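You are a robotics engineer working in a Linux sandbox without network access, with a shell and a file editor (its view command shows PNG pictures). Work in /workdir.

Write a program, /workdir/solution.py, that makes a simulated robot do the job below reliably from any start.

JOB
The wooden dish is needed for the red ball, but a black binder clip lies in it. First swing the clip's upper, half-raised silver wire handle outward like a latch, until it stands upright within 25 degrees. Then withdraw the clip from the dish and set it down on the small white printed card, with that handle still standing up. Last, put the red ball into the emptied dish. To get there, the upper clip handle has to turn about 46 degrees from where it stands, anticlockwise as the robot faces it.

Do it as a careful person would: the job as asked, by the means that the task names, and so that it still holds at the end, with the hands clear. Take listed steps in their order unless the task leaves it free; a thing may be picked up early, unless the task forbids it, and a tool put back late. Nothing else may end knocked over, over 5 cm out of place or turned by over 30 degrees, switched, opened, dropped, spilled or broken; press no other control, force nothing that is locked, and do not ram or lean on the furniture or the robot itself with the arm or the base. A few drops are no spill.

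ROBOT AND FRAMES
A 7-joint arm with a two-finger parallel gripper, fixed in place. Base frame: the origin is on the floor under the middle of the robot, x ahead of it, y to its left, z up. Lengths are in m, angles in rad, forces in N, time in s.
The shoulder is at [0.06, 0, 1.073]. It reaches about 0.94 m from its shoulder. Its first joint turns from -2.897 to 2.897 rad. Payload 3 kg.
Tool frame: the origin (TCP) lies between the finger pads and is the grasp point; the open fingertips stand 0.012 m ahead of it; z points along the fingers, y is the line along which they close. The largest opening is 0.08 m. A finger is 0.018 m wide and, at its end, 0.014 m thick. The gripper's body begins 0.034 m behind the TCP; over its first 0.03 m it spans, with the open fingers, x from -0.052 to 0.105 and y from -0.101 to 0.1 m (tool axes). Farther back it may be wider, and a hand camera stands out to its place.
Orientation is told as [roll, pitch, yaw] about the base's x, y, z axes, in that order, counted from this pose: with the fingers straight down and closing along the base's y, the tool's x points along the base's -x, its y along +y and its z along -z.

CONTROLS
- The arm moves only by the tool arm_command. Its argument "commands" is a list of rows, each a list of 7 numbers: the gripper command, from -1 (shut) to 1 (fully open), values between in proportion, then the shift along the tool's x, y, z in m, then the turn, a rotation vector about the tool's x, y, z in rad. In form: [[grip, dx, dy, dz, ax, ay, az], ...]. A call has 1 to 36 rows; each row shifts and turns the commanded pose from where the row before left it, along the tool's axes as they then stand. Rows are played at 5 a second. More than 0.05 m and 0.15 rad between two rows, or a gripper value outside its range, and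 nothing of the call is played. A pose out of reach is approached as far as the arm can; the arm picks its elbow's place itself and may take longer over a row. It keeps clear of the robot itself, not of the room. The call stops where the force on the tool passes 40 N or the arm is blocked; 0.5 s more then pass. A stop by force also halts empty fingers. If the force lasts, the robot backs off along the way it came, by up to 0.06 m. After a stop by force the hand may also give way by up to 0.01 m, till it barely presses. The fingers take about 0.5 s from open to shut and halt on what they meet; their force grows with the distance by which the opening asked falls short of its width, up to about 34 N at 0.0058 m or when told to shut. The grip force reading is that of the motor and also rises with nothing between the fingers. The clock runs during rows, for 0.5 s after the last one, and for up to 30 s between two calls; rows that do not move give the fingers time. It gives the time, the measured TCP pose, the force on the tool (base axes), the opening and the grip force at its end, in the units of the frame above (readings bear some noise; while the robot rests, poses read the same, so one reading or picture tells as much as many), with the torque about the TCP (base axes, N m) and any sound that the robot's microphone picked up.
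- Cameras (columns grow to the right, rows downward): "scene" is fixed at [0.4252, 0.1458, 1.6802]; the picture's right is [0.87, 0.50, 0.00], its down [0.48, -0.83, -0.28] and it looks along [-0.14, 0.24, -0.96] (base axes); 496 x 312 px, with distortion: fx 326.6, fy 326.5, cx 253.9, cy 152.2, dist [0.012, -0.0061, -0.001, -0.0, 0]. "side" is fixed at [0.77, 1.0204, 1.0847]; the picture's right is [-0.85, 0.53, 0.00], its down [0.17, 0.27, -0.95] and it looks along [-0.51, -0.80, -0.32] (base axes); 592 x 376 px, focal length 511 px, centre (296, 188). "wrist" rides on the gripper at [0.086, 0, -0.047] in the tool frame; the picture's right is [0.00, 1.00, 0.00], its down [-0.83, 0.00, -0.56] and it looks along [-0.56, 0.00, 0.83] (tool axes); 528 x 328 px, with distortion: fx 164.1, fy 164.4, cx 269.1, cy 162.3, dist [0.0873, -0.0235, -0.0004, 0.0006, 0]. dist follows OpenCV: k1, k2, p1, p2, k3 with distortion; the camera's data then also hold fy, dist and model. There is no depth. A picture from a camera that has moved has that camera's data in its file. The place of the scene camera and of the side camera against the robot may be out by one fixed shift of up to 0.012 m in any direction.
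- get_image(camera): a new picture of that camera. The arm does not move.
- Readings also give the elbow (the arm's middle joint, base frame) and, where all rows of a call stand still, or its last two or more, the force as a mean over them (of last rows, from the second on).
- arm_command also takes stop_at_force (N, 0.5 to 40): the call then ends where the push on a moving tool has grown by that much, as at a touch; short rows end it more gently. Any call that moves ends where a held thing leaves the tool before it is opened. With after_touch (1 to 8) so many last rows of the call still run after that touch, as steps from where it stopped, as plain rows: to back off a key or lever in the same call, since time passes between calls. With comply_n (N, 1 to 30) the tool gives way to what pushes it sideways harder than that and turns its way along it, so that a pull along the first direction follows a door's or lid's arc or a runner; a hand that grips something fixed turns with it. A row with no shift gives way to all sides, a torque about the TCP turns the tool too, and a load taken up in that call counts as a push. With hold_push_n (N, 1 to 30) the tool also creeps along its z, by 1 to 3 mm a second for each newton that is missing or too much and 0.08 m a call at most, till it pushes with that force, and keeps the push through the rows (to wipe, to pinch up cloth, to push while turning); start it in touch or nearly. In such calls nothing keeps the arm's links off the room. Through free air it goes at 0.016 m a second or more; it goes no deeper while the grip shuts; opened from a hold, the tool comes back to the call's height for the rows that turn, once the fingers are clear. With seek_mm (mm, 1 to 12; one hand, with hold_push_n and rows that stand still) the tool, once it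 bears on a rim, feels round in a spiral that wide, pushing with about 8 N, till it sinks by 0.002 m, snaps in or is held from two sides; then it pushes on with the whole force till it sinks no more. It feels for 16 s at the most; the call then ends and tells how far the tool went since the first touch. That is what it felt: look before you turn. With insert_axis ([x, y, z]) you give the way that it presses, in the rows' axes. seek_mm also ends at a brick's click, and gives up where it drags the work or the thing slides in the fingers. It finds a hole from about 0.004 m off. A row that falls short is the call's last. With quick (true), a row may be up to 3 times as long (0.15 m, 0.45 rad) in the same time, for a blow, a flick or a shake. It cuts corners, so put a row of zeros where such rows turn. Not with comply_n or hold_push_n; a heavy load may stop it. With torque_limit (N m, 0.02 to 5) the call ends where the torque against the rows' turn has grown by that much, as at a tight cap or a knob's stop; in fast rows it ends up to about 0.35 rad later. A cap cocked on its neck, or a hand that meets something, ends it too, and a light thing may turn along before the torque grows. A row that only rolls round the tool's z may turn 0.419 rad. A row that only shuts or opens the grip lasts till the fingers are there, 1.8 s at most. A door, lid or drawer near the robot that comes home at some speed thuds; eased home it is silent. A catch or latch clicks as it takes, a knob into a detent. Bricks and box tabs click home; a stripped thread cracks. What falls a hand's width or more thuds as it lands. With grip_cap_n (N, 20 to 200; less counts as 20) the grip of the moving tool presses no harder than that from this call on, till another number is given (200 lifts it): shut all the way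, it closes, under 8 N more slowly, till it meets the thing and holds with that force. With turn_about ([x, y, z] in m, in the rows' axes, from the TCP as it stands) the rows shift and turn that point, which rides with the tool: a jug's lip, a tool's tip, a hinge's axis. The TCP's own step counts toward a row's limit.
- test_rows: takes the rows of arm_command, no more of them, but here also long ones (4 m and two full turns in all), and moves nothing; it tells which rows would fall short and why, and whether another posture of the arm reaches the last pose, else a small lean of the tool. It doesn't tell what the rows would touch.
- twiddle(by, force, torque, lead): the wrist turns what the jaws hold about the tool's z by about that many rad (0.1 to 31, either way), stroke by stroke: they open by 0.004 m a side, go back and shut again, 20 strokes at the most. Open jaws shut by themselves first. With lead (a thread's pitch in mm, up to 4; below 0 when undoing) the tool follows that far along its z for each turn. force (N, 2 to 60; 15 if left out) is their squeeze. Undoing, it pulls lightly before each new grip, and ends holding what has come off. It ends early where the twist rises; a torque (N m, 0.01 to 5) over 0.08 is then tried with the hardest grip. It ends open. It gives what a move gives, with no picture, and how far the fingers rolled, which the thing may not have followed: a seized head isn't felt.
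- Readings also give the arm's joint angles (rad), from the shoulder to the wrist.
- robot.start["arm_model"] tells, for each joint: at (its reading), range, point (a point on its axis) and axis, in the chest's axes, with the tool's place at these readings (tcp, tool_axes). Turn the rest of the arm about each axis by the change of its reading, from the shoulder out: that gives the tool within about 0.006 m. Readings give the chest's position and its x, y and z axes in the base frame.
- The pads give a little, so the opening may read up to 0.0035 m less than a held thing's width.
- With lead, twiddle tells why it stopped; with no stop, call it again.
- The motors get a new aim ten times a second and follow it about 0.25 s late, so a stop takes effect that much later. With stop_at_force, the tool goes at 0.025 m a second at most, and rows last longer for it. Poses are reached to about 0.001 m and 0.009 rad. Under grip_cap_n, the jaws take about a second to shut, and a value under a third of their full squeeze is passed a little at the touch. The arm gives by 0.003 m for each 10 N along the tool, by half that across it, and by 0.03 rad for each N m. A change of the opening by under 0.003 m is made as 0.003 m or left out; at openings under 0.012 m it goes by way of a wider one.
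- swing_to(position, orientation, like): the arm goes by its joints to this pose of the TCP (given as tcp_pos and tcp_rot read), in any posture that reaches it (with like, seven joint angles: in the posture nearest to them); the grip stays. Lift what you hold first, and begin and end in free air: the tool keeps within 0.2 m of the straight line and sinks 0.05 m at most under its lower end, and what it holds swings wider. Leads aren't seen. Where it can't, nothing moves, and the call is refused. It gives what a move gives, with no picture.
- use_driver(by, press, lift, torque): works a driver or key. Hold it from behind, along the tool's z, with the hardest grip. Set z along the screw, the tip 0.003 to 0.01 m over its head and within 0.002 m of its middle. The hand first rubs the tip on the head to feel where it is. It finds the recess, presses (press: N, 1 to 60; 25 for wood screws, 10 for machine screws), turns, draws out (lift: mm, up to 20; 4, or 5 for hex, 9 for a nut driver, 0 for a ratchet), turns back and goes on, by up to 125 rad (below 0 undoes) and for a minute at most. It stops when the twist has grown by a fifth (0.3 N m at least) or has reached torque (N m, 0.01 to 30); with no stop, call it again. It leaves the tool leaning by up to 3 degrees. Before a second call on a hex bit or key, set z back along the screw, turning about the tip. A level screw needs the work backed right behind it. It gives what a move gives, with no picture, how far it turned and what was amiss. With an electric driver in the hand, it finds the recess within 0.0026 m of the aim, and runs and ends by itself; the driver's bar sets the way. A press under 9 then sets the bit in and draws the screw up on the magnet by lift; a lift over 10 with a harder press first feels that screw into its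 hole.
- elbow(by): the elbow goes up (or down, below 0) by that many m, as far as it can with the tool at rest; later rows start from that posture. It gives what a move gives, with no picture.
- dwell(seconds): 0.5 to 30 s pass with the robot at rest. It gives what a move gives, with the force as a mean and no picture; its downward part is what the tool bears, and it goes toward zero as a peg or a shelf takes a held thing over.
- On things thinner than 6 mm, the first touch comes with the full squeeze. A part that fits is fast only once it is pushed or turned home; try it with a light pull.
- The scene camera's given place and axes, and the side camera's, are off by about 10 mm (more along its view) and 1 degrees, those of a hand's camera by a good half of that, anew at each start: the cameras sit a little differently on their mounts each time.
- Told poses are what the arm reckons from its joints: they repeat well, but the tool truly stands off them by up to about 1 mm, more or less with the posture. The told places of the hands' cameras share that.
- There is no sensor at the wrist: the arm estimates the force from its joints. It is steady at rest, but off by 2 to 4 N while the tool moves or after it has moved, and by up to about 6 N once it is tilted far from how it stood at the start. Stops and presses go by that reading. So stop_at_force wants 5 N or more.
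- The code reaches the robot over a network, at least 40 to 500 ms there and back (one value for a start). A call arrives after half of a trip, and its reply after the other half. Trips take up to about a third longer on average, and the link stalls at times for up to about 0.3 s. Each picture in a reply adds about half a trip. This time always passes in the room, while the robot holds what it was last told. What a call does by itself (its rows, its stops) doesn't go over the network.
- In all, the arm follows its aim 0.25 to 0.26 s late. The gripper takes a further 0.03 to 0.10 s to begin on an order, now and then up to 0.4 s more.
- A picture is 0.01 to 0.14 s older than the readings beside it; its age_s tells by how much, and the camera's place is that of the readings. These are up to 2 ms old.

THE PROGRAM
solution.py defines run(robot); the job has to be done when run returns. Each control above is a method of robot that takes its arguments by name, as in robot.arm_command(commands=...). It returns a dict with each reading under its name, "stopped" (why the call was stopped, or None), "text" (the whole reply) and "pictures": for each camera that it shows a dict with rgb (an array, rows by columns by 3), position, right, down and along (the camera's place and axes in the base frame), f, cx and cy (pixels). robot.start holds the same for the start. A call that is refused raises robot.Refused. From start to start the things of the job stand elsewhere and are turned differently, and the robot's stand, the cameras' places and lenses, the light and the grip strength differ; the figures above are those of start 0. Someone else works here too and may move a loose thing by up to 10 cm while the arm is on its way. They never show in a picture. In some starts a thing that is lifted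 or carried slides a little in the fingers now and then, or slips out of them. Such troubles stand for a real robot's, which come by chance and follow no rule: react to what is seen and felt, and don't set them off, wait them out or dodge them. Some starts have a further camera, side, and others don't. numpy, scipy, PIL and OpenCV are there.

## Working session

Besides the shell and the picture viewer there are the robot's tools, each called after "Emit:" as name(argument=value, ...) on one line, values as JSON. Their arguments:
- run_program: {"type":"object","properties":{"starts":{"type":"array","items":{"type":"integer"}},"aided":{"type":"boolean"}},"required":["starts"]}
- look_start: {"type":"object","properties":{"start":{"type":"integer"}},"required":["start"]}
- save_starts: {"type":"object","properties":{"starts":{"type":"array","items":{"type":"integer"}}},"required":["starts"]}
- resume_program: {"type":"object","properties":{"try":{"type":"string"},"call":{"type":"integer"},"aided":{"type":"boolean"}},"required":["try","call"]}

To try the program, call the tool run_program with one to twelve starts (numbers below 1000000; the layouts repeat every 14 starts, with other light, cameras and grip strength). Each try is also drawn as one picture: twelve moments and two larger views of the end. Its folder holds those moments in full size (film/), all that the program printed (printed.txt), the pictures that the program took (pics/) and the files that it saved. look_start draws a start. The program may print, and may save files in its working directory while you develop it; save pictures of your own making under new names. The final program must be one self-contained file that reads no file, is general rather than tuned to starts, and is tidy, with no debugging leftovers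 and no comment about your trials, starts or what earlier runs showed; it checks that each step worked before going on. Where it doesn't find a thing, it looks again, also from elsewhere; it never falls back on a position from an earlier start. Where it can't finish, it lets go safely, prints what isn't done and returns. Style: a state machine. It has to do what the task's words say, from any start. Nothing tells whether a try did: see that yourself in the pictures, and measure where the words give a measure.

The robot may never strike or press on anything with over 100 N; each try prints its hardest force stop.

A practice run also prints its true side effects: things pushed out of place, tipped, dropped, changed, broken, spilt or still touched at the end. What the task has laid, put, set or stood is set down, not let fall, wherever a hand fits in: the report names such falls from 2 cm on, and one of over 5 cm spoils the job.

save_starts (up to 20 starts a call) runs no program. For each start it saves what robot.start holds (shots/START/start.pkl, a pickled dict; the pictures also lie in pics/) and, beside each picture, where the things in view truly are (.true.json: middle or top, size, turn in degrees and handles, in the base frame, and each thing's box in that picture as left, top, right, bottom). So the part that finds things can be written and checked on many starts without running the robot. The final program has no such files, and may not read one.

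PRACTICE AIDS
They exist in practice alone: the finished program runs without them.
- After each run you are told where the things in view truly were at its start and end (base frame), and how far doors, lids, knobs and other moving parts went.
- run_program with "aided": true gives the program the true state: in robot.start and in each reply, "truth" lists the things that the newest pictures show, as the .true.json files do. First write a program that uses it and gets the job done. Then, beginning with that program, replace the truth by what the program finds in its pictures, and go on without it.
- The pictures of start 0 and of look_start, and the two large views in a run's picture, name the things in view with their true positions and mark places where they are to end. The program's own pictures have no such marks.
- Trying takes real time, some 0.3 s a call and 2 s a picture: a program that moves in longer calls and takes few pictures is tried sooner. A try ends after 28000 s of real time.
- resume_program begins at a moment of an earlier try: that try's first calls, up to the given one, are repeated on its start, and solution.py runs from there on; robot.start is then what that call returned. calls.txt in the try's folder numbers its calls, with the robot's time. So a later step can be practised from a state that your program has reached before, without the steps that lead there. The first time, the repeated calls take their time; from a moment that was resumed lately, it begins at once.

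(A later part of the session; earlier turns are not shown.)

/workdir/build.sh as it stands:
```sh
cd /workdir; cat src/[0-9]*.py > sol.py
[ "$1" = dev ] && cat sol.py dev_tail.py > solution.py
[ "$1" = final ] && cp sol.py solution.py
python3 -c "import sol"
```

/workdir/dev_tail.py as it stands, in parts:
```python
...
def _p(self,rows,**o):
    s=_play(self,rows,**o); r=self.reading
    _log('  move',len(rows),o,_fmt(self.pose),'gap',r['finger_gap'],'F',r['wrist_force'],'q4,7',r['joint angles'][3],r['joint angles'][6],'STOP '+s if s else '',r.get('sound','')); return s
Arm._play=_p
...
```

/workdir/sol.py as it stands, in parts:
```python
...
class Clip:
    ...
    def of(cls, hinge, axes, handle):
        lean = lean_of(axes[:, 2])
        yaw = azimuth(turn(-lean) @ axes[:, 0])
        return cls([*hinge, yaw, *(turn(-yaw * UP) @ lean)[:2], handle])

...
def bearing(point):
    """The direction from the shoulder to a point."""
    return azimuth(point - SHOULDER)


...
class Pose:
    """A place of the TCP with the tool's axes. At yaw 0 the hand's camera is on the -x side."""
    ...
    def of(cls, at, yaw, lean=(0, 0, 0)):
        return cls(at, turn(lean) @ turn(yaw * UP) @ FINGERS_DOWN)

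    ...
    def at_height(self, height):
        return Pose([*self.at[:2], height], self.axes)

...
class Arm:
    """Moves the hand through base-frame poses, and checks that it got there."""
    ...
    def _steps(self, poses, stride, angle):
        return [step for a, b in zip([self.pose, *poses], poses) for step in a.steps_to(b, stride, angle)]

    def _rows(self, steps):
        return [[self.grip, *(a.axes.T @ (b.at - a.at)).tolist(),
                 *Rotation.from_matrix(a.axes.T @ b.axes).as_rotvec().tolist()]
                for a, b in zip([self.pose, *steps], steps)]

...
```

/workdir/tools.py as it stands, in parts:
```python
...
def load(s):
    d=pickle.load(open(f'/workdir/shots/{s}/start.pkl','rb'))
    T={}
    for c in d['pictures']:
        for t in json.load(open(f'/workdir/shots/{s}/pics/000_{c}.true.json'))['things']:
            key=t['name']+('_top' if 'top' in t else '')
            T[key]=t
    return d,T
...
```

```bash
cd /workdir && cp sol.py final_v1.py && cat sol.py > solution.py && cat >> solution.py <<'E'


def run(robot):
    arm=Arm(robot); arm.grip=-1.0
    print(robot.start['joint angles'],robot.start['elbow'],arm.pose.at,np.degrees(arm.pose.yaw))
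    at=np.array([.424,.594,.7717]); away=bearing(at)
    pose=Pose.of(at,away)
    for stride,ang in ((0.3,0.8),(0.1,0.3),(0.05,0.14)):
        rows=arm._rows(arm._steps([pose],stride,ang))
        print(len(rows),robot.test_rows(commands=rows[:36]))
    rows=arm._rows(arm._steps([pose.at_height(.857),pose],0.3,0.8))
    print(len(rows),robot.test_rows(commands=rows[:36]))
E
```

```text
(no output)
```

Emit:
resume_program(try="021_start212", call=88)

```text
start 212: the program ran to its end; ended at 169 s after 4 calls; force stops 0; side effects: ball red is still touched; picture: runs/022_start212/film.png
truly, at the start (base frame, m): white card middle [0.177, 0.29, 0.75], turned -100.0 degrees; red ball middle [0.616, 0.17, 0.773], turned -135.0 degrees; wooden dish top [0.424, 0.594, 0.754], turned -135.0 degrees; cardboard chute middle [0.388, 0.31, 0.792], turned -135.0 degrees; computer mouse middle [0.308, 0.152, 0.766], turned -143.0 degrees; left mouse button middle [0.333, 0.141, 0.774], slid to -0.0 (shut 0.0, open 0.001); right mouse button middle [0.312, 0.125, 0.774], slid to -0.0 (shut 0.0, open 0.001)
truly, at the end (base frame, m): white card middle [0.177, 0.29, 0.75], turned -100.0 degrees; red ball middle [0.617, 0.17, 0.859], turned -135.0 degrees; wooden dish top [0.424, 0.594, 0.754], turned -135.0 degrees; brown ball seat middle [0.617, 0.17, 0.755], turned -93.0 degrees; foil sachet middle [0.715, 0.133, 0.753]; single wire socket middle [0.721, 0.195, 0.751], turned 145.0 degrees; monitor screen middle [0.696, 0.074, 0.95], turned to -0.0 degrees (shut 0.0, open 16.0); red jumper wire middle [0.744, 0.226, 0.783]; duct tape roll middle [0.487, 0.229, 0.777], turned -135.0 degrees; brown jumper wire middle [0.762, 0.242, 0.809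]; beige computer lid middle [0.56, 0.028, 0.781], turned -157.0 degrees; cardboard sheet middle [0.534, 0.276, 0.751], turned -137.0 degrees; red jumper wire middle [0.765, 0.244, 0.809]; monitor middle [0.73, 0.05, 0.852], turned -138.0 degrees; red wire socket middle [0.755, 0.204, 0.751], turned 150.0 degrees; green mini computer middle [0.56, 0.028, 0.763], turned -157.0 degrees
truly, parts that move: left mouse button slides from 0 (shut) to 1 (open) mm: -0 at the start, -0 to -0 on the way, -0 at the end; right mouse button slides from 0 (shut) to 1 (open) mm: -0 at the start, -0 to -0 on the way, -0 at the end; binder clip jaw turns from 0 (shut) to 28 (open) degrees: -0 at the start, -0 to -0 on the way, -0 at the end; lamp shade turns from 0 (shut) to -35 (open) degrees: -0 at the start, -0 to -0 on the way, -0 at the end; monitor screen turns from 0 (shut) to 16 (open) degrees: -0 at the start, -0 to -0 on the way, -0 at the end
[2.592, -0.637, -2.274, 2.058, -0.705, 0.775, 1.895] [0.2899, -0.067, 1.2948] [0.6174 0.1694 0.8574] -65.31718864491386
3 {'stopped': None, 'text': 'would fall short: row 3 (row 3: joint 1, 2 at its end (1 is at the shoulder); short by 0.15 m and 0.681 rad; another posture of the arm reaches the last pose)', 'would fall short': 'row 3 (row 3: joint 1, 2 at its end (1 is at the shoulder); short by 0.15 m and 0.681 rad; another posture of the arm reaches the last pose)', 'pictures': {}}
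8 {'stopped': None, 'text': 'would fall short: row 6, 7, 8 (row 6: joint 1, 2 at its end (1 is at the shoulder); short by 0.031 m and 0.14 rad; another posture of the arm reaches the last pose)', 'would fall short': 'row 6, 7, 8 (row 6: joint 1, 2 at its end (1 is at the shoulder); short by 0.031 m and 0.14 rad; another posture of the arm reaches the last pose)', 'pictures': {}}
16 {'stopped': None, 'text': 'would fall short: row 12, 13, 14, 15, 16 (row 12: joint 1, 2 at its end (1 is at the shoulder); short by 0.031 m and 0.14 rad; another posture of the arm reaches the last pose)', 'would fall short': 'row 12, 13, 14, 15, 16 (row 12: joint 1, 2 at its end (1 is at the shoulder); short by 0.031 m and 0.14 rad; another posture of the arm reaches the last pose)', 'pictures': {}}
4 {'stopped': None, 'text': 'would fall short: row 3, 4 (row 3: joint 1 at its end (1 is at the shoulder); short by 0.148 m and 0.681 rad; another posture of the arm reaches the last pose)', 'would fall short': 'row 3, 4 (row 3: joint 1 at its end (1 is at the shoulder); short by 0.148 m and 0.681 rad; another posture of the arm reaches the last pose)', 'pictures': {}}
```

```bash
cd /workdir; sed -i "s/'q4,7',r\['joint angles'\]\[3\],r\['joint angles'\]\[6\]/'q4,7',*np.round(r['joint angles'],2)/" dev_tail.py && sh build.sh dev && python3 - <<'E'
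import pickle,glob,numpy as np
for f in sorted(glob.glob('/workdir/shots/*/start.pkl'),key=lambda f:int(f.split('/')[-2])):
    s=pickle.load(open(f,'rb')); print(f.split('/')[-2],s['tcp_pos'],np.round(s['tcp_rot'],2),np.round(s['joint angles'],2))
print([j['range'] for j in s['arm_model']['joints']] if 'joints' in s['arm_model'] else s['arm_model'].keys())
# joint angles kept with the recorded views
worst=[]
for d in sorted(glob.glob('/workdir/runs/01[1-8]*')):
    q=np.array([pickle.load(open(f,'rb'))[1]['joint angles'] for f in sorted(glob.glob(d+'/v*.pkl'))])
    worst.append('%s %.1f/%.1f'%(d.split('/')[-1].replace('_start','_'),q[:,2].min(),q[:,2].max()))
print('; '.join(worst))
E
```

```text
0 [0.0098, 0.4866, 0.9904] [0. 0. 0.] [ 1.21 -0.08  0.46  2.37  0.04  0.84  1.64]
1 [0.2392, 0.4619, 1.0231] [0. 0. 0.] [ 1.17 -0.1   0.03  2.31  0.    0.92  1.2 ]
2 [0.0108, 0.4456, 0.9924] [0. 0. 0.] [ 0.96 -0.25  0.72  2.5   0.22  0.84  1.52]
3 [0.472, 0.1123, 1.0375] [0. 0. 0.] [ 0.26 -0.32  0.    2.51  0.    0.96  0.26]
4 [0.0404, 0.4035, 1.0321] [0. 0. 0.] [ 1.14 -0.44  0.47  2.58  0.23  0.97  1.44]
5 [0.1813, 0.3661, 1.054] [0. 0. 0.] [ 1.23 -0.48  0.02  2.6   0.01  1.02  1.24]
6 [0.0414, 0.3957, 1.0367] [ 0. -0.  0.] [ 1.18 -0.46  0.42  2.6   0.22  0.98  1.44]
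7 [0.0103, 0.4127, 0.9748] [0. 0. 0.] [ 0.94 -0.34  0.77  2.61  0.33  0.81  1.44]
8 [0.0779, 0.4557, 1.0603] [0. 0. 0.] [ 1.18 -0.28  0.34  2.39  0.11  1.02  1.45]
9 [0.4122, 0.2156, 1.0034] [-0. -0.  0.] [ 0.55 -0.31  0.    2.6  -0.    0.86  0.55]
10 [0.4584, 0.1487, 1.0356] [0. 0. 0.] [ 0.34 -0.33  0.02  2.52  0.01  0.95  0.35]
11 [0.4125, 0.2556, 1.0738] [0. 0. 0.] [ 0.59 -0.34  0.03  2.43  0.01  1.05  0.62]
12 [-0.0017, 0.4364, 1.0698] [0. 0. 0.] [ 0.86 -0.46  0.79  2.4   0.36  1.1   1.42]
13 [0.2483, 0.501, 1.0002] [0. 0. 0.] [1.19 0.04 0.02 2.21 0.   0.89 1.21]
dict_keys(['at', 'range', 'point', 'axis', 'slides', 'tcp', 'tool_axes'])
011_1 -0.5/0.3; 011_10 -0.3/0.5; 011_29 -0.7/0.2; 011_3 -0.2/0.4; 012_0 -0.9/0.5; 012_2 -1.2/0.9; 012_3 -0.7/0.7; 012_4 -0.6/0.5; 012_5 -0.7/0.4; 012_6 -0.7/0.5; 013_0 -0.5/0.6; 013_2 -0.0/2.5; 013_3 -0.1/1.0; 013_4 -0.4/0.7; 013_5 -0.5/0.6; 013_6 -0.8/0.7; 014_1 -0.5/0.4; 014_10 -0.3/0.7; 014_12 -0.1/1.3; 014_2 -0.3/2.4; 014_7 -0.6/2.0; 014_8 -0.5/0.5; 015_1 -0.5/0.4; 015_10 -0.1/1.0; 015_3 -0.2/0.7; 015_4 -0.4/0.6; 015_5 -0.6/0.5; 015_6 -0.5/0.6; 016_0 -0.5/0.5; 016_2 -0.2/0.6; 016_7 -0.1/0.7; 016_9 -0.2/0.8; 017_1 -0.5/0.3; 017_11 -0.3/0.6; 017_12 -0.3/0.8; 017_13 -0.6/0.1; 018_14 -0.9/0.2; 018_16 0.0/2.4; 018_17 -0.7/0.3; 018_22 -0.8/0.3; 018_23 -0.2/0.7; 018_26 -0.7/0.5
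```

Emit:
run_program(starts=[212], aided=true)

```text
start 212: the program ran to its end; ended at 309 s after 155 calls; force stops 0; side effects: none; picture: runs/023_start212/film.png
truly, at the start (base frame, m): white card middle [0.177, 0.29, 0.75], turned -100.0 degrees; red ball middle [0.616, 0.17, 0.773], turned -135.0 degrees; wooden dish top [0.424, 0.594, 0.754], turned -135.0 degrees; cardboard chute middle [0.388, 0.31, 0.792], turned -135.0 degrees; computer mouse middle [0.308, 0.152, 0.766], turned -143.0 degrees; left mouse button middle [0.333, 0.141, 0.774], slid to -0.0 (shut 0.0, open 0.001); right mouse button middle [0.312, 0.125, 0.774], slid to -0.0 (shut 0.0, open 0.001)
truly, at the end (base frame, m): white card middle [0.177, 0.29, 0.75], turned -100.0 degrees; red ball middle [0.621, 0.172, 0.773], turned -136.0 degrees; wooden dish top [0.424, 0.594, 0.754], turned -135.0 degrees; monitor screen middle [0.696, 0.074, 0.95], turned to -0.0 degrees (shut 0.0, open 16.0); monitor power button middle [0.569, -0.018, 0.834], slid to -0.0 (shut 0.0, open 0.002); duct tape roll middle [0.487, 0.229, 0.777], turned -135.0 degrees; beige computer lid middle [0.56, 0.028, 0.781], turned -157.0 degrees; brown ball seat middle [0.621, 0.172, 0.755], turned -92.0 degrees; monitor middle [0.73, 0.05, 0.852], turned -138.0 degrees; brown jumper wire middle [0.762, 0.242, 0.809]; red jumper wire middle [0.765, 0.244, 0.809]; green mini computer middle [0.56, 0.028, 0.763], turned -157.0 degrees; cardboard sheet middle [0.534, 0.276, 0.751], turned -137.0 degrees; red jumper wire middle [0.744, 0.226, 0.783]; foil sachet middle [0.715, 0.133, 0.753]; computer power lead middle [0.687, 0.001, 0.775]
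truly, parts that move: left mouse button slides from 0 (shut) to 1 (open) mm: -0 at the start, -0 to -0 on the way, -0 at the end; right mouse button slides from 0 (shut) to 1 (open) mm: -0 at the start, -0 to -0 on the way, -0 at the end; binder clip jaw turns from 0 (shut) to 28 (open) degrees: -0 at the start, -0 to -0 on the way, -0 at the end; lamp shade turns from 0 (shut) to -35 (open) degrees: -0 at the start, -0 to -0 on the way, -0 at the end; lower clip handle turns from 0 (shut) to 176 (open) degrees: 0 at the start, 0 to 0.1 on the way, 0 at the end; upper clip handle turns from 0 (shut) to 145 (open) degrees: 44.3 at the start, 44.2 to 88.7 on the way, 88.7 at the end; mouse wheel turns from 0 (shut) to 360 (open) degrees: 0 at the start, 0 to 0 on the way, 0 at the end; monitor screen turns from 0 (shut) to 16 (open) degrees: -0 at the start, -0 to -0 on the way, -0 at the end
carry_ball: the dish is out of reach
carry_ball: the dish is out of reach
carry_ball: the dish is out of reach
carry_ball: the dish is out of reach
carry_ball: the dish is out of reach
Not done: putting the ball into the dish
```

```bash
cd /workdir && cat > jq.sh <<'E'
grep "^STATE\|^  move\|swing\|elbow" runs/$1/log.txt | sed -e 's/ gap .*q4,7//' -e 's/{.*}//' -e 's/ table.*//' -e 's/Pose(//' -e 's/STOP.*/STOP/' | sed -n "$2,$3p"
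E
sh jq.sh 023_start212 1 62 | cut -c1-110 | awk 'NR<3||NR>20'
```

```text
STATE find_dish t 0.0
  move 10  [0.3396 0.4898 0.9905] yaw 60 lean [-0. -0.]) 1.24 0.14 -0.2 2.11 0.03 0.89 -0.02  
  move 14  [0.1814 0.2708 0.86  ] yaw 98 lean [0. 0.]) 1.63 -0.29 -0.64 3.03 -0.47 0.38 -0.26  
STATE pick_clip t 55.9
  move 23  [0.4188 0.5992 0.8368] yaw -44 lean [-0. -0.]) 1.57 0.9 -0.67 1.55 0.65 0.93 1.45  
  move 11  [0.4174 0.601  0.7886] yaw -43 lean [-0. -0.]) 1.55 0.99 -0.64 1.52 0.7 0.88 1.42  
  move 1  [0.4174 0.601  0.7886] yaw -43 lean [-0. -0.]) 1.55 0.99 -0.64 1.52 0.7 0.88 1.42  
  move 4  [0.417  0.6005 0.8243] yaw -43 lean [-0. -0.]) 1.57 0.92 -0.67 1.54 0.66 0.92 1.44  
STATE carry_clip t 69.4
  move 26  [0.1807 0.2901 0.824 ] yaw -10 lean [0. 0.]) 2.15 -0.06 -1.05 2.98 -0.26 0.2 1.52  
STATE set_clip_down t 76.0
  move 2  [0.1805 0.2903 0.825 ] yaw -10 lean [-0. -0.]) 2.12 -0.07 -1.03 2.97 -0.3 0.22 1.56  
  move 3  [0.1792 0.2911 0.8026] yaw -10 lean [ 0. -0.]) 2.17 0.13 -0.8 2.93 0.64 0.14 0.9  
  move 13  [0.1795 0.2904 0.7847] yaw -10 lean [ 0. -0.]) 1.95 0.22 -0.51 2.88 0.96 0.12 0.66 STOP
  move 1  [0.1795 0.2904 0.7847] yaw -10 lean [ 0. -0.]) 1.95 0.22 -0.51 2.88 0.96 0.12 0.66  
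  move 10  [0.179  0.2901 0.8239] yaw -10 lean [ 0. -0.]) 2.33 -0.09 -1.28 2.97 -0.44 0.21 1.65  
STATE inspect_clip t 87.5
  move 10  [0.1809 0.2889 0.8506] yaw 40 lean [0. 0.]) 2.21 -0.37 -1.28 2.94 -0.87 0.47 1.06  
  move 13  [0.1831 0.2875 0.8506] yaw 120 lean [-0.  0.]) 2.28 -0.46 -1.38 2.92 -0.99 0.55 -0.26  
STATE find_ball t 94.2
  move 1  [0.1831 0.2875 0.8506] yaw 120 lean [-0.  0.]) 2.28 -0.46 -1.38 2.92 -0.99 0.55 -0.26  
  move 28  [0.5704 0.2872 0.902 ] yaw -65 lean [ 0. -0.]) 2.8 -0.52 -2.25 2.06 -0.56 0.81 2.02  
  move 3  [0.5951 0.2333 0.9015] yaw -65 lean [-0.  0.]) 2.71 -0.51 -2.26 2.06 -0.55 0.81 1.9  
STATE pick_ball t 106.7
  move 1  [0.5951 0.2333 0.9015] yaw -65 lean [-0.  0.]) 2.71 -0.51 -2.26 2.06 -0.55 0.81 1.9  
  move 4  [0.6187 0.1693 0.8404] yaw -65 lean [-0.  0.]) 2.7 -0.62 -2.39 2.06 -0.65 0.71 1.86  
  move 16  [0.6172 0.1685 0.7721] yaw -66 lean [ 0. -0.]) 2.7 -0.8 -2.42 2.01 -0.87 0.66 2.0  
  move 1  [0.6172 0.1686 0.7722] yaw -66 lean [ 0. -0.]) 2.7 -0.8 -2.42 2.01 -0.87 0.66 2.0  
  move 7  [0.6165 0.1688 0.8569] yaw -66 lean [-0.  0.]) 2.57 -0.65 -2.25 2.06 -0.74 0.79 1.92  
STATE carry_ball t 123.7
  move 36  [0.6173 0.1682 0.8033] yaw -66 lean [-0.  0.]) 2.65 -0.75 -2.36 2.03 -0.83 0.71 1.98  
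  move 25  [0.6167 0.1691 0.772 ] yaw -66 lean [-0.  0.]) 2.69 -0.81 -2.41 2.0 -0.88 0.68 2.01 STOP
  move 1  [0.6166 0.169  0.7719] yaw -66 lean [-0.  0.]) 2.69 -0.81 -2.41 2.0 -0.88 0.68 2.01  
  move 9  [0.616  0.169  0.8502] yaw -66 lean [-0.  0.]) 2.57 -0.67 -2.25 2.06 -0.76 0.78 1.94  
STATE find_ball t 141.4
  move 1  [0.616  0.1691 0.8501] yaw -66 lean [-0.  0.]) 2.57 -0.67 -2.25 2.06 -0.76 0.78 1.94  
  move 5  [0.5708 0.2689 0.9003] yaw -65 lean [-0. -0.]) 2.67 -0.58 -2.14 2.08 -0.67 0.85 2.07  
  move 3  [0.5963 0.2144 0.9002] yaw -66 lean [ 0. -0.]) 2.56 -0.58 -2.13 2.08 -0.67 0.84 1.97  
STATE pick_ball t 147.5
  move 1  [0.5962 0.2145 0.9002] yaw -66 lean [ 0. -0.]) 2.56 -0.58 -2.14 2.08 -0.67 0.84 1.97  
  move 4  [0.6186 0.1705 0.8399] yaw -65 lean [0. 0.]) 2.59 -0.7 -2.27 2.04 -0.77 0.77 1.93  
  move 16  [0.619  0.1705 0.7716] yaw -65 lean [-0. -0.]) 2.68 -0.83 -2.4 2.0 -0.9 0.69 2.01  
  move 1  [0.619  0.1704 0.7717] yaw -65 lean [-0. -0.]) 2.68 -0.83 -2.4 2.0 -0.9 0.69 2.01  
  move 7  [0.6189 0.1696 0.8575] yaw -65 lean [0. 0.]) 2.56 -0.66 -2.24 2.05 -0.74 0.79 1.91  
```

```bash
cd /workdir; ls; wc -l src/*.py
```

```text
bl.py
build.sh
cal.pkl
dev_tail.py
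drop_tail.py
exp.py
exp2.py
final_v1.py
jq.sh
lg.sh
lib_head.py
move_tail.py
noside_tail.py
pics
reach_tail.py
runs
shots
slides.py
sol.py
solution.py
src
src_v1
src_v2
src_v3
st.sh
start0
summ.py
t.py
t_ball.py
t_cal.py
t_card.py
t_card2.py
t_card3.py
t_clip.py
t_clip2.py
t_dish.py
t_geo.py
t_hand.py
t_held.py
t_insp.py
t_pinch.py
t_show.py
t_study.py
t_tumble.py
tools.py
  242 src/10_view.py
   76 src/20_dish.py
  241 src/30_clip.py
   85 src/40_card.py
   38 src/50_ball.py
  155 src/60_arm.py
  524 src/70_job.py
 1361 total
```

```bash
cd /workdir; cat src/60_arm.py
```

```text
# ---------------------------------------------------------------- the arm

class Trouble(Exception):
    """A step did not work out; the message says how."""


def bearing(point):
    """The direction from the shoulder to a point."""
    return azimuth(point - SHOULDER)


def lean_toward(direction, angle):
    """The rotation vector that tips the wrist toward a level direction."""
    return np.cross(UP, heading(direction)) * angle


def wrist_allows(yaw, point):
    return abs(wrap(yaw - bearing(point) - WRIST_MIDDLE)) < WRIST_PLAY


class Pose:
    """A place of the TCP with the tool's axes. At yaw 0 the hand's camera is on the -x side."""

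    def __init__(self, at, axes):
        self.at, self.axes = np.array(at, float), axes

    @classmethod
    def of(cls, at, yaw, lean=(0, 0, 0)):
        return cls(at, turn(lean) @ turn(yaw * UP) @ FINGERS_DOWN)

    @property
    def lean(self):
        return lean_of(-self.axes[:, 2])

    @property
    def yaw(self):
        """Counted so that it runs without a jump over the whole play of the wrist."""
        return wrap(azimuth(turn(-self.lean) @ -self.axes[:, 0]), bearing(self.at) + WRIST_MIDDLE)

    def shifted(self, by):
        return Pose(self.at + by, self.axes)

    def at_height(self, height):
        return Pose([*self.at[:2], height], self.axes)

    def backed(self, distance):
        return self.shifted(-distance * self.axes[:, 2])

    def turned(self, vector, about):
        return Pose(about + turn(vector) @ (self.at - about), turn(vector) @ self.axes)

    def points(self, local):
        return self.at + local @ self.axes.T

    def lowest(self, local):
        return self.points(np.vstack(local))[:, 2].min()

    def local(self, points):
        return (points - self.at) @ self.axes

    def steps_to(self, goal, stride, angle):
        yaws, leans = (self.yaw, goal.yaw), (self.lean, goal.lean)
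        turning = abs(yaws[1] - yaws[0]) + np.linalg.norm(leans[1] - leans[0])
        count = int(max(np.linalg.norm(goal.at - self.at) / stride, turning / angle)) + 1
        return [Pose.of(*(a + (b - a) * (i + 1) / count for a, b in ((self.at, goal.at), yaws, leans)))
                for i in range(count)]


def finger_boxes(opening):
    return [corners((-0.009, 0.009), (-opening / 2 - thickness, opening / 2 + thickness), (end,))
            for thickness, end in FINGER_STEPS]


def hand_meets(points, opening, between=0.0):
    """Whether the hand meets any of these points on its way in along the tool.

    They are given in its axes; those within a slab of that thickness pass between the fingers."""
    def meets(box, points, room):
        beside = (points[:, :2] < box.min(axis=0)[:2] - room) | (points[:, :2] > box.max(axis=0)[:2] + room)
        return np.any(~beside.any(axis=1) & (points[:, 2] < box[:, 2].max() + room))
    outer = points[abs(points[:, 1]) >= between / 2]
    return meets(HAND_BODY, points, 0.005) or any(meets(box, outer, 0.002) for box in finger_boxes(opening))


class Arm:
    """Moves the hand through base-frame poses, and checks that it got there."""

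    def __init__(self, robot):
        self.robot = robot
        self.reading = robot.start
        self.grip = 1.0
        self.held_width = None

    @property
    def pose(self):
        return Pose(self.reading["tcp_pos"], tool_axes(self.reading))

    @property
    def gap(self):
        return self.reading["finger_gap"]

    def _steps(self, poses, stride, angle):
        return [step for a, b in zip([self.pose, *poses], poses) for step in a.steps_to(b, stride, angle)]

    def _rows(self, steps):
        return [[self.grip, *(a.axes.T @ (b.at - a.at)).tolist(),
                 *Rotation.from_matrix(a.axes.T @ b.axes).as_rotvec().tolist()]
                for a, b in zip([self.pose, *steps], steps)]

    def _play(self, rows, **options):
        self.reading = self.robot.arm_command(commands=rows, **options)
        return self.reading["stopped"]

    def reaches(self, poses):
        """Whether the arm gets through these poses, with a little to spare."""
        if not all(wrist_allows(pose.yaw, pose.at) for pose in poses):
            return False
        farther = [pose.shifted(0.005 * unit(pose.at - SHOULDER)) for pose in poses]
        return "would fall short" not in self.robot.test_rows(commands=self._rows(self._steps(farther, 0.3, 0.8)))

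    def feel_to(self, *poses, stride=FREE_STRIDE, force=None):
        """Go through the poses until something ends the move; return why it ended early, if it did."""
        steps = self._steps(poses, stride, 0.12)
        steps.append(steps[-1])
        options = {"stop_at_force": force} if force else {}
        for first in range(0, len(steps), 36):
            stopped = self._play(self._rows(steps[first:first + 36]), **options)
            if stopped:
                return stopped
        return None

    def move(self, *poses, stride=FREE_STRIDE, force=None):
        stopped = self.feel_to(*poses, stride=stride, force=force)
        if stopped:
            raise Trouble(f"a move was stopped: {stopped}")
        miss = np.linalg.norm(self.pose.at - poses[-1].at)
        if miss > 0.004 or Rotation.from_matrix(self.pose.axes.T @ poses[-1].axes).magnitude() > 0.06:
            raise Trouble(f"a move fell short by {miss:.3f} m")

    def open_to(self, opening):
        self.grip = min(2 * opening / FULL_OPENING - 1, 1.0)
        if abs(self.gap - opening) > 0.002:
            self._play([[self.grip, 0, 0, 0, 0, 0, 0]])

    def shut_on(self, width, name):
        self.grip = -1.0
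        self._play([[self.grip, 0, 0, 0, 0, 0, 0]], grip_cap_n=GRIP_FORCE)
        if abs(self.gap - width) > 0.005:
            raise Trouble(f"the fingers shut to {self.gap:.3f} m, so they do not hold {name}")
        self.held_width = width

    def wait(self, seconds):
        self.reading = self.robot.dwell(seconds=seconds)
```

```bash
cd /workdir; sed -n 1,420p src/70_job.py
```

```text
# ---------------------------------------------------------------- the job

class Job:
    """The state machine. Each state is a method that returns the name of the next one, or raises Trouble."""

    AFTER_TROUBLE = {
        "find_dish": "find_dish", "study_dish": "find_dish",
        "seek_clip": "find_dish", "inspect_clip": "seek_clip",
        "swing_handle": "seek_clip", "find_card": "find_card",
        "pick_clip": "seek_clip", "carry_clip": "seek_clip", "set_clip_down": "seek_clip",
        "find_ball": "find_ball", "pick_ball": "find_ball", "carry_ball": "find_ball",
        "set_ball_down": "find_ball", "check_ball": "find_ball",
    }
    MOST_VISITS = 12
    MOST_TROUBLES = 5

    def __init__(self, robot):
        self.robot = robot
        self.arm = Arm(robot)
        self.mount = Mount()
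        self.home = self.arm.pose
        self.first_views = {name: View(picture) for name, picture in robot.start["pictures"].items() if name != "wrist"}
        self.table = self.rim = self.clip = self.card = self.ball = self.goal_yaw = None
        self.card_views = []
        self.ball_ways = deque(rad([0, 55, -55, 25, -25, 90, -90]))
        self.carried = None
        self.handle_is_up = self.clip_is_placed = self.ball_is_placed = False

    def run(self):
        state, visits, troubles = "find_dish", Counter(), Counter()
        while state != "done" and visits[state] < self.MOST_VISITS and troubles[state] < self.MOST_TROUBLES:
            visits[state] += 1
            try:
                state = getattr(self, state)()
            except (Trouble, ValueError, self.robot.Refused) as trouble:
                print(f"{state}: {trouble}")
                troubles[state] += 1
                self.let_go()
                if troubles[state] < self.MOST_TROUBLES:
                    state = self.AFTER_TROUBLE[state]
        self.let_go()
        self.withdraw()
        self.report()

    def report(self):
        steps = ((self.handle_is_up, "standing the clip's handle upright"),
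                 (self.clip_is_placed, "setting the clip on the card"),
                 (self.ball_is_placed, "putting the ball into the dish"))
        left = [name for done, name in steps if not done]
        print("Not done: " + "; ".join(left) if left else "Done.")

    # ---- the dish

    def find_dish(self):
        def spot(view):
            heights = np.arange(0.55, 1.0, 0.03) if self.rim is None else [self.rim[2]]
            score, rim = max((spot_dish(view, view.on_plane(view.middle, height), 0.7)
                              for height in heights if height < view.at[2] - 0.1), key=lambda found: found[0])
            return rim if score > 0.55 else None

        def confirm(guess):
            yaw = bearing(guess)
            view = self.look_from(Pose.of(guess - 0.15 * heading(yaw) + 0.23 * UP, yaw))
            score, rim = max((spot_dish(view, guess + rise * UP, 0.2) for rise in np.arange(-0.1, 0.121, 0.01)),
                             key=lambda found: found[0])
            return fit_rim([view], rim, free="height") if score > 0.55 else None

        self.rim = self.search("the dish", spot, confirm)
        self.table = self.rim[2] - RIM_HEIGHT
        return "study_dish"

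    def study_dish(self):
        """Look into the dish from several sides: that gives its place, how the camera sits, and the clip."""
        target, yaw = self.rim - 0.005 * UP, bearing(self.rim)
        views = [self.look_at(target, yaw + rad(way), rad(pitch), rad(lean))
                 for way, pitch, lean in ((90, 20, 15), (0, 0, 15), (-80, 0, 20), (-90, 25, 8))]
        rim = fit_rim(views, self.rim, free="mount")
        if rim is None:
            raise Trouble("the views do not agree on the dish's place")
        self.rim, self.table = rim, rim[2] - RIM_HEIGHT
        clip = find_clip(views, self.on_table(rim, DISH_FLOOR), 0.03, self.expected_handle)
        if not clip.is_sure:
            return "seek_clip"
        self.clip, self.table = clip, clip.hinge[2] - HINGE_HEIGHT - DISH_FLOOR
        return self.next_for_clip()

    # ---- the clip

    @property
    def expected_handle(self):
        return HALF_RAISED if self.clip is None else self.clip.handle

    def next_for_clip(self):
        self.handle_is_up = abs(self.clip.handle - UPRIGHT) < UPRIGHT_PLAY
        self.clip_is_placed = (self.card is not None and not self.in_dish(self.clip.middle)
                               and self.card.margin(self.clip.body) > -0.001)
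        if not self.handle_is_up:
            return "swing_handle"
        if not self.clip_is_placed:
            return "find_card" if self.card is None else "pick_clip"
        return "done" if self.ball_is_placed else "find_ball"

    def seek_clip(self):
        """Look from all round where the clip was last, and then back along its way from the dish."""
        last = self.rim if self.clip is None else self.clip.middle
        for share in (0, 0.5, 1):
            around = last + share * (self.rim - last)
            for _ in range(3):
                target = self.on_table(around, 0.015)
                views = [self.look_at(target, bearing(target) + rad(way - 30 * share), distance=0.16)
                         for way in (150, 75, 0, -70)]
                if self.in_dish(around):
                    rim = fit_rim(views, self.rim)
                    if rim is None or apart(rim, self.rim) > 0.005:
                        return "find_dish"
                clip = find_any_clip(views, self.floor_under(around), 0.13, self.expected_handle, self.rim)
                if clip.is_sure and apart(clip.middle, around) < 0.025:
                    self.clip = clip
                    if clip.is_flat and clip.lowest < self.table + RIM_HEIGHT / 2:
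                        return "inspect_clip"
                    return "find_card" if self.card is None else "pick_clip"
                if clip.merit < 0.7:
                    break
                around = clip.middle
        raise Trouble("the clip is not in sight")

    def inspect_clip(self):
        """Two slanting looks from one side show where the flat clip lies and how its handle stands."""
        guess = self.clip
        target = self.on_table(guess.hinge, 0.018)
        pairs = [[guess.yaw + side * way for way in rad([50, 130])] for side in (1, -1)]
        yaws = min((pair for pair in pairs if all(wrist_allows(yaw, target) for yaw in pair)),
                   key=lambda pair: max(self.turn_to(yaw, target) for yaw in pair))
        views = [self.look_at(target, yaw) for yaw in sorted(yaws, key=lambda yaw: self.turn_to(yaw, target))]
        clip = find_clip(views, self.floor_under(guess.middle), 0.018, guess.handle)
        if not clip.is_sure:
            raise Trouble("the clip does not lie flat where it should be")
        self.clip = clip
        if abs(wrap(clip.yaw - guess.yaw)) > rad(25):
            return "inspect_clip"
        if self.card is not None and not self.in_dish(target):
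            self.card = self.card_beside_clip(views, 0.22)
        return self.next_for_clip()

    def pinch_poses(self, at, closing, leans):
        """Poses at this point with the fingers closing that way, the plainest first.

        A roll toward the robot adds reach, and a hand drawn back a little keeps its fingertips off floor and rim."""
        yaw = azimuth(closing) - np.pi / 2
        along = heading(yaw)
        roll_axis = along * np.sign(along @ lean_toward(bearing(at) + np.pi, 1))
        for back, flip, roll, lean in product((0, 0.004, 0.008), (0, np.pi), rad([0, 5, 9, 12, 16]), leans):
            pose = Pose.of(at, yaw + flip, roll * roll_axis).turned(lean_toward(yaw, lean), at)
            yield pose.turned(np.arcsin(closing[2]) * along, at).backed(back)

    def pinch_clip(self, pose, width):
        self.arm.open_to(width + PINCH_PLAY)
        seen = refine_clip([self.look_from(pose.backed(0.05))], self.clip, [0.002, 0.002, 0, 0.03, 0, 0, 0])
        if seen.support["body"] < 0.25 or seen.merit < 0.75 or apart(seen.hinge, self.clip.hinge) > 0.003:
            raise Trouble("the clip is no longer where it was")
        self.arm.move(pose, stride=0.005, force=12)
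        self.arm.shut_on(width, "the clip")

    def swing_handle(self):
        """Pinch the loop across its width and turn the hand about the clip's hinge."""
        clip = self.clip
        swing = UPRIGHT + SWING_EXTRA * np.sign(UPRIGHT - clip.handle) - clip.handle

        def stroke(pinch):
            return [pinch.turned(lean_toward(clip.yaw, -angle), clip.hinge) for angle in np.linspace(0, swing, 12)]
        loop, closing, width = next(clip.holds())
        poses = self.choose("the handle", map(stroke, self.pinch_poses(loop, closing, swing - rad([9, 4, 16, 25]))))
        self.pinch_clip(poses[0], width)
        self.arm.move(*poses[1:], force=18)
        self.clip = clip.with_handle(clip.handle + swing)
        self.release(PINCH_OPENING)
        return "inspect_clip"

    def clip_pinches(self):
        """Poses that take the clip and meet nothing else on the way, each with the width that it pinches."""
        leans = rad([0, 12, -12] if self.clip.is_flat else [0, 12, -12, 24, -24, 36, -36])
        for at, closing, width in self.clip.holds():
            opening = width + PINCH_PLAY
            for pose in self.pinch_poses(at, closing, leans) if abs(closing[2]) < 0.6 else ():
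                points = pose.local(self.clip.points)
                if self.is_clear(pose, opening) and not hand_meets(points, opening, width + 0.006):
                    yield pose, width

    def tilt_left(self, hand):
        """How far the clip still tilts when this hand sets it down as level as the table lets it."""
        for tilt in rad([0, 20, 35, 50, 70, 90, 110]):
            if self.is_over_table(self.clip.hand_for(hand, self.table * UP, 0, tilt), PINCH_OPENING, 0.015):
                return tilt
        return np.pi

    def pick_clip(self):
        """Lift the clip by its upper handle or, if it has tumbled, with the pinch that lets the hand right it best."""
        pinches = sorted(self.clip_pinches(), key=lambda pinch: max(self.tilt_left(pinch[0]), rad(35)))
        pose, width = next((pinch for pinch in pinches if self.arm.reaches([pinch[0]])), (None, None))
        if pose is None:
            raise Trouble("the hand cannot get at the clip")
        self.pinch_clip(pose, width)
        self.carried, self.clip_is_placed = "clip", False
        self.carry_clip_to(self.arm.pose.shifted((self.table + CLIP_CARRY - self.clip.lowest) * UP), force=15)
        self.look_at_held_clip()
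        return "carry_clip"

    def carry_clip(self):
        """Bring the clip over the card, and see that the card is still there."""
        tilt = self.tilt_left(self.arm.pose)
        yaws = sorted(self.card.yaw + rad(np.arange(0, 360, 15)), key=lambda yaw: self.awkwardness(yaw, tilt))
        ways = ([self.over_card(yaw, CLIP_CARRY, np.pi), self.over_card(yaw, 0, tilt)] for yaw in yaws)
        over, _ = self.choose("the card", ways)
        self.carry_clip_to(over)
        self.goal_yaw = self.clip.yaw
        self.look_at_held_clip()
        for view in self.looks_while_carrying(self.carry_clip_to):
            card = self.card_beside_clip([view], 0.4)
            if card is not None:
                is_there, self.card = card is self.card, card
                return "set_clip_down" if is_there else "carry_clip"
        self.card = None
        raise Trouble("the card is no longer in sight")

    def set_clip_down(self):
        """Level the clip as far as the hand can; what tilt is left, it settles by itself."""
        yaw, tilt = self.goal_yaw, self.tilt_left(self.arm.pose)
        self.carry_clip_to(self.over_card(yaw, CLIP_CARRY, tilt))
        self.carry_clip_to(self.over_card(yaw, 0.018, tilt), force=12)
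        self.look_at_held_clip()
        self.lower(self.over_card(yaw, 0, tilt))
        self.release(self.arm.held_width + PINCH_PLAY)
        return "inspect_clip" if self.clip.is_flat else "seek_clip"

    def over_card(self, yaw, height, tilt):
        """The hand's pose that holds the clip at this yaw, so high over the card, and with at most this tilt."""
        place = self.on_table(self.card.middle, height) + HINGE_PAST_MIDDLE * heading(yaw)
        return self.clip.hand_for(self.arm.pose, place, yaw, tilt)

    def awkwardness(self, yaw, tilt):
        """Lowest where the clip lies along the card, the hand hangs over bare table, and little turning is needed."""
        hand = self.over_card(yaw, 0, tilt)
        crowding = clutter(self.card_views, self.card, hand.points(HAND_SHADOW))
        return abs(np.sin(yaw - self.card.yaw)) + 6 * crowding + 0.1 * abs(hand.yaw - self.arm.pose.yaw)

    def carry_clip_to(self, pose, force=None):
        before = self.arm.pose
        try:
            self.arm.move(pose, stride=CARRY_STRIDE, force=force)
        finally:
            self.clip = self.clip.carried(before, self.arm.pose)
        self.check_grip()

    def look_at_held_clip(self):
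        self.clip = held_clip(self.wrist_view(), self.clip, self.arm.pose)

    # ---- the card

    def find_card(self):
        def spot(view):
            score, card = spot_card(view, self.on_table(self.rim), 0.6)
            return card.middle if score > 0.6 else None

        def confirm(guess):
            views, sightings = [], []
            for way in rad([-60, 30, 120, -15]):
                views.append(self.look_at(self.on_table(guess), bearing(guess) + way, distance=0.19))
                views[-1].cover(self.clip.body)
                score, card = spot_card(views[-1], self.on_table(guess), 0.14)
                if score > 0.42:
                    if any(apart(card.middle, place) < 0.006 and score + other > 1.05 for other, place in sightings):
                        self.card_views = views
                        return card
                    sightings.append((score, card.middle))
                    guess = card.middle if score > 0.6 else guess
            return None

        self.card = self.search("the card", spot, confirm, None if self.card is None else self.card.middle)
        return "pick_clip"

    def card_beside_clip(self, views, least):
        """With the clip on or over it: the card as known if it still shows there, else where it shows, else None."""
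        for view in views:
            view.cover(self.clip.body)
        here = max(spot_card(view, self.card.middle, 0.003, [self.card.yaw])[0] for view in views)
        score, card = max((spot_card(view, self.card.middle, 0.14) for view in views), key=lambda found: found[0])
        if score > max(0.48, here + 0.1):
            return card
        return self.card if here > least else None

    # ---- the ball

    def ball_yaws(self, ball):
        """The hand comes from the dish's side, with its camera toward the dish if the wrist allows that."""
        yaw = azimuth(ball - self.rim) if apart(ball, self.rim) > 0.2 else bearing(ball)
        return [yaw + way for way in self.ball_ways if wrist_allows(yaw + way, ball)]

    def ball_near(self, view, place, reach):
        balls = [ball for score, ball in spot_balls(view, self.table) if score > 0.35 and apart(ball, place) < reach]
        return balls[0] if balls else None

    def find_ball(self):
        def spot(view):
            return self.ball_near(view, SHOULDER, 0.9)

        def confirm(guess):
            yaw = self.ball_yaws(guess)[0]
            stand = Pose.of(self.on_table(guess, 0.15) - 0.05 * heading(yaw), yaw)
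            self.travel(stand.shifted(-0.06 * heading(yaw)))
            self.arm.move(stand, force=15)
            return self.ball_near(self.wrist_view(), guess, 0.25)

        self.ball_is_placed = False
        self.arm.open_to(FULL_OPENING)
        self.ball = self.search("the ball", spot, confirm, self.ball)
        return "check_ball" if self.in_dish(self.ball) else "pick_ball"

    def ball_grasps(self):
        """Poses round the ball that keep the hand off the clip, the plainest first."""
        at = self.on_table(self.ball, BALL_GRASP)
        for lean, yaw in product(rad([0, 8, 15]), self.ball_yaws(at)):
            pose = Pose.of(at, yaw, lean_toward(bearing(at), -lean))
            if not hand_meets(pose.local(self.clip.points), BALL_OPENING):
                yield [pose]

    def pick_ball(self):
        self.arm.open_to(BALL_OPENING)
        for _ in range(3):
            grasp, = self.choose("the ball", self.ball_grasps(), BALL_OPENING)
            self.arm.move(grasp.at_height(self.table + 0.09), force=15)
            aim, self.ball = self.ball, self.ball_near(self.wrist_view(), self.ball, 0.13)
            if self.ball is None:
                raise Trouble("the ball is no longer where it was")
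            if apart(self.ball, aim) < 0.008:
                break
        else:
            raise Trouble("the ball does not lie still")
        grasp = grasp.shifted(level(self.ball - aim))
        if self.arm.feel_to(grasp.shifted(0.04 * UP), grasp, stride=0.005, force=9):
            self.ball_ways.rotate(-1)
            raise Trouble("the hand met something beside the ball")
        self.arm.shut_on(BALL_WIDTH, "the ball")
        self.carried = "ball"
        self.carry_ball_through(grasp.at_height(self.table + BALL_CARRY), force=15)
        return "carry_ball"

    def ball_rest(self):
        """The hand's pose with the ball on the middle of the dish's floor."""
        at, away = self.on_table(self.rim, DISH_FLOOR + BALL_RADIUS + 0.001), bearing(self.rim)
        options = ([Pose.of(at, away, lean_toward(away, -lean))] for lean in rad([0, 8, 15, 20]))
        return self.choose("the dish", options)[0]

    def carry_ball(self):
        """Bring the ball over the things on the table to the dish, coming down as it gets there."""
        def raised(step):
            share = max(ramp(apart(step.at, self.rim), 0.065, 0.115),
                        ramp(apart(step.at, self.clip.hinge), 0.06, 0.03) / 3)
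            return step.shifted(share * (BALL_CARRY - BALL_OVER_DISH) * UP)
        over = self.ball_rest().at_height(self.table + BALL_OVER_DISH)
        way = self.arm.pose.at_height(over.at[2]).steps_to(over, 0.8 * CARRY_STRIDE, 0.1)
        self.carry_ball_through(*map(raised, way))
        for view in self.looks_while_carrying(self.carry_ball_through):
            view.cover(self.arm.pose.points(corners(*[(-BALL_RADIUS, BALL_RADIUS)] * 3)))
            rim = fit_rim([view], self.rim)
            if rim is not None:
                shift, self.rim = apart(rim, self.rim), rim
                return "set_ball_down" if shift < 0.01 else "carry_ball"
        raise Trouble("the dish is no longer in sight")

    def carry_ball_through(self, *poses, force=None):
        try:
            self.arm.move(*poses, stride=CARRY_STRIDE, force=force)
        finally:
            self.ball = self.on_table(self.arm.pose.at, BALL_RADIUS)
        self.check_grip()

    def set_ball_down(self):
        rest = self.ball_rest()
        self.carry_ball_through(rest.shifted(0.035 * UP), rest.shifted(0.015 * UP), force=12)
        self.lower(rest)
        self.release(BALL_RELEASE)
        return "check_ball"

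    def check_ball(self):
        for way in rad([0, 70]):
            view = self.look_at(self.rim, bearing(self.rim) + way, rad(20))
            rim = fit_rim([view], self.rim)
            if rim is not None and self.ball_near(view, rim, DISH_RADIUS - 0.012) is not None:
                self.rim, self.ball_is_placed = rim, True
                return "inspect_clip"
        raise Trouble("the ball is not seen in the dish")

    # ---- shared by the states

    def on_table(self, point, height=0.0):
        return np.array([*point[:2], self.table + height])

    def in_dish(self, point):
        return apart(point, self.rim) < DISH_RADIUS

    def turn_to(self, yaw, point):
        return abs(Pose.of(point, yaw).yaw - self.arm.pose.yaw)

    def floor_under(self, point):
        return self.on_table(point, DISH_FLOOR * self.in_dish(point))

    def is_over_table(self, pose, opening, room=0.006):
        """Whether the gripper's body has so much room over the table, and the fingertips keep off the floor."""
        return (pose.lowest(HAND_BODY) > self.table + room
                and pose.lowest(finger_boxes(opening)) > self.floor_under(pose.at)[2] + 0.0015)

    def is_clear(self, pose, opening):
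        return self.is_over_table(pose, opening) and not hand_meets(pose.local(self.rim + RIM_TOP), opening)

    def choose(self, name, options, opening=PINCH_OPENING):
        """The first list of poses that the hand can take."""
        for poses in options:
            if all(self.is_clear(pose, opening) for pose in poses) and self.arm.reaches(poses):
```

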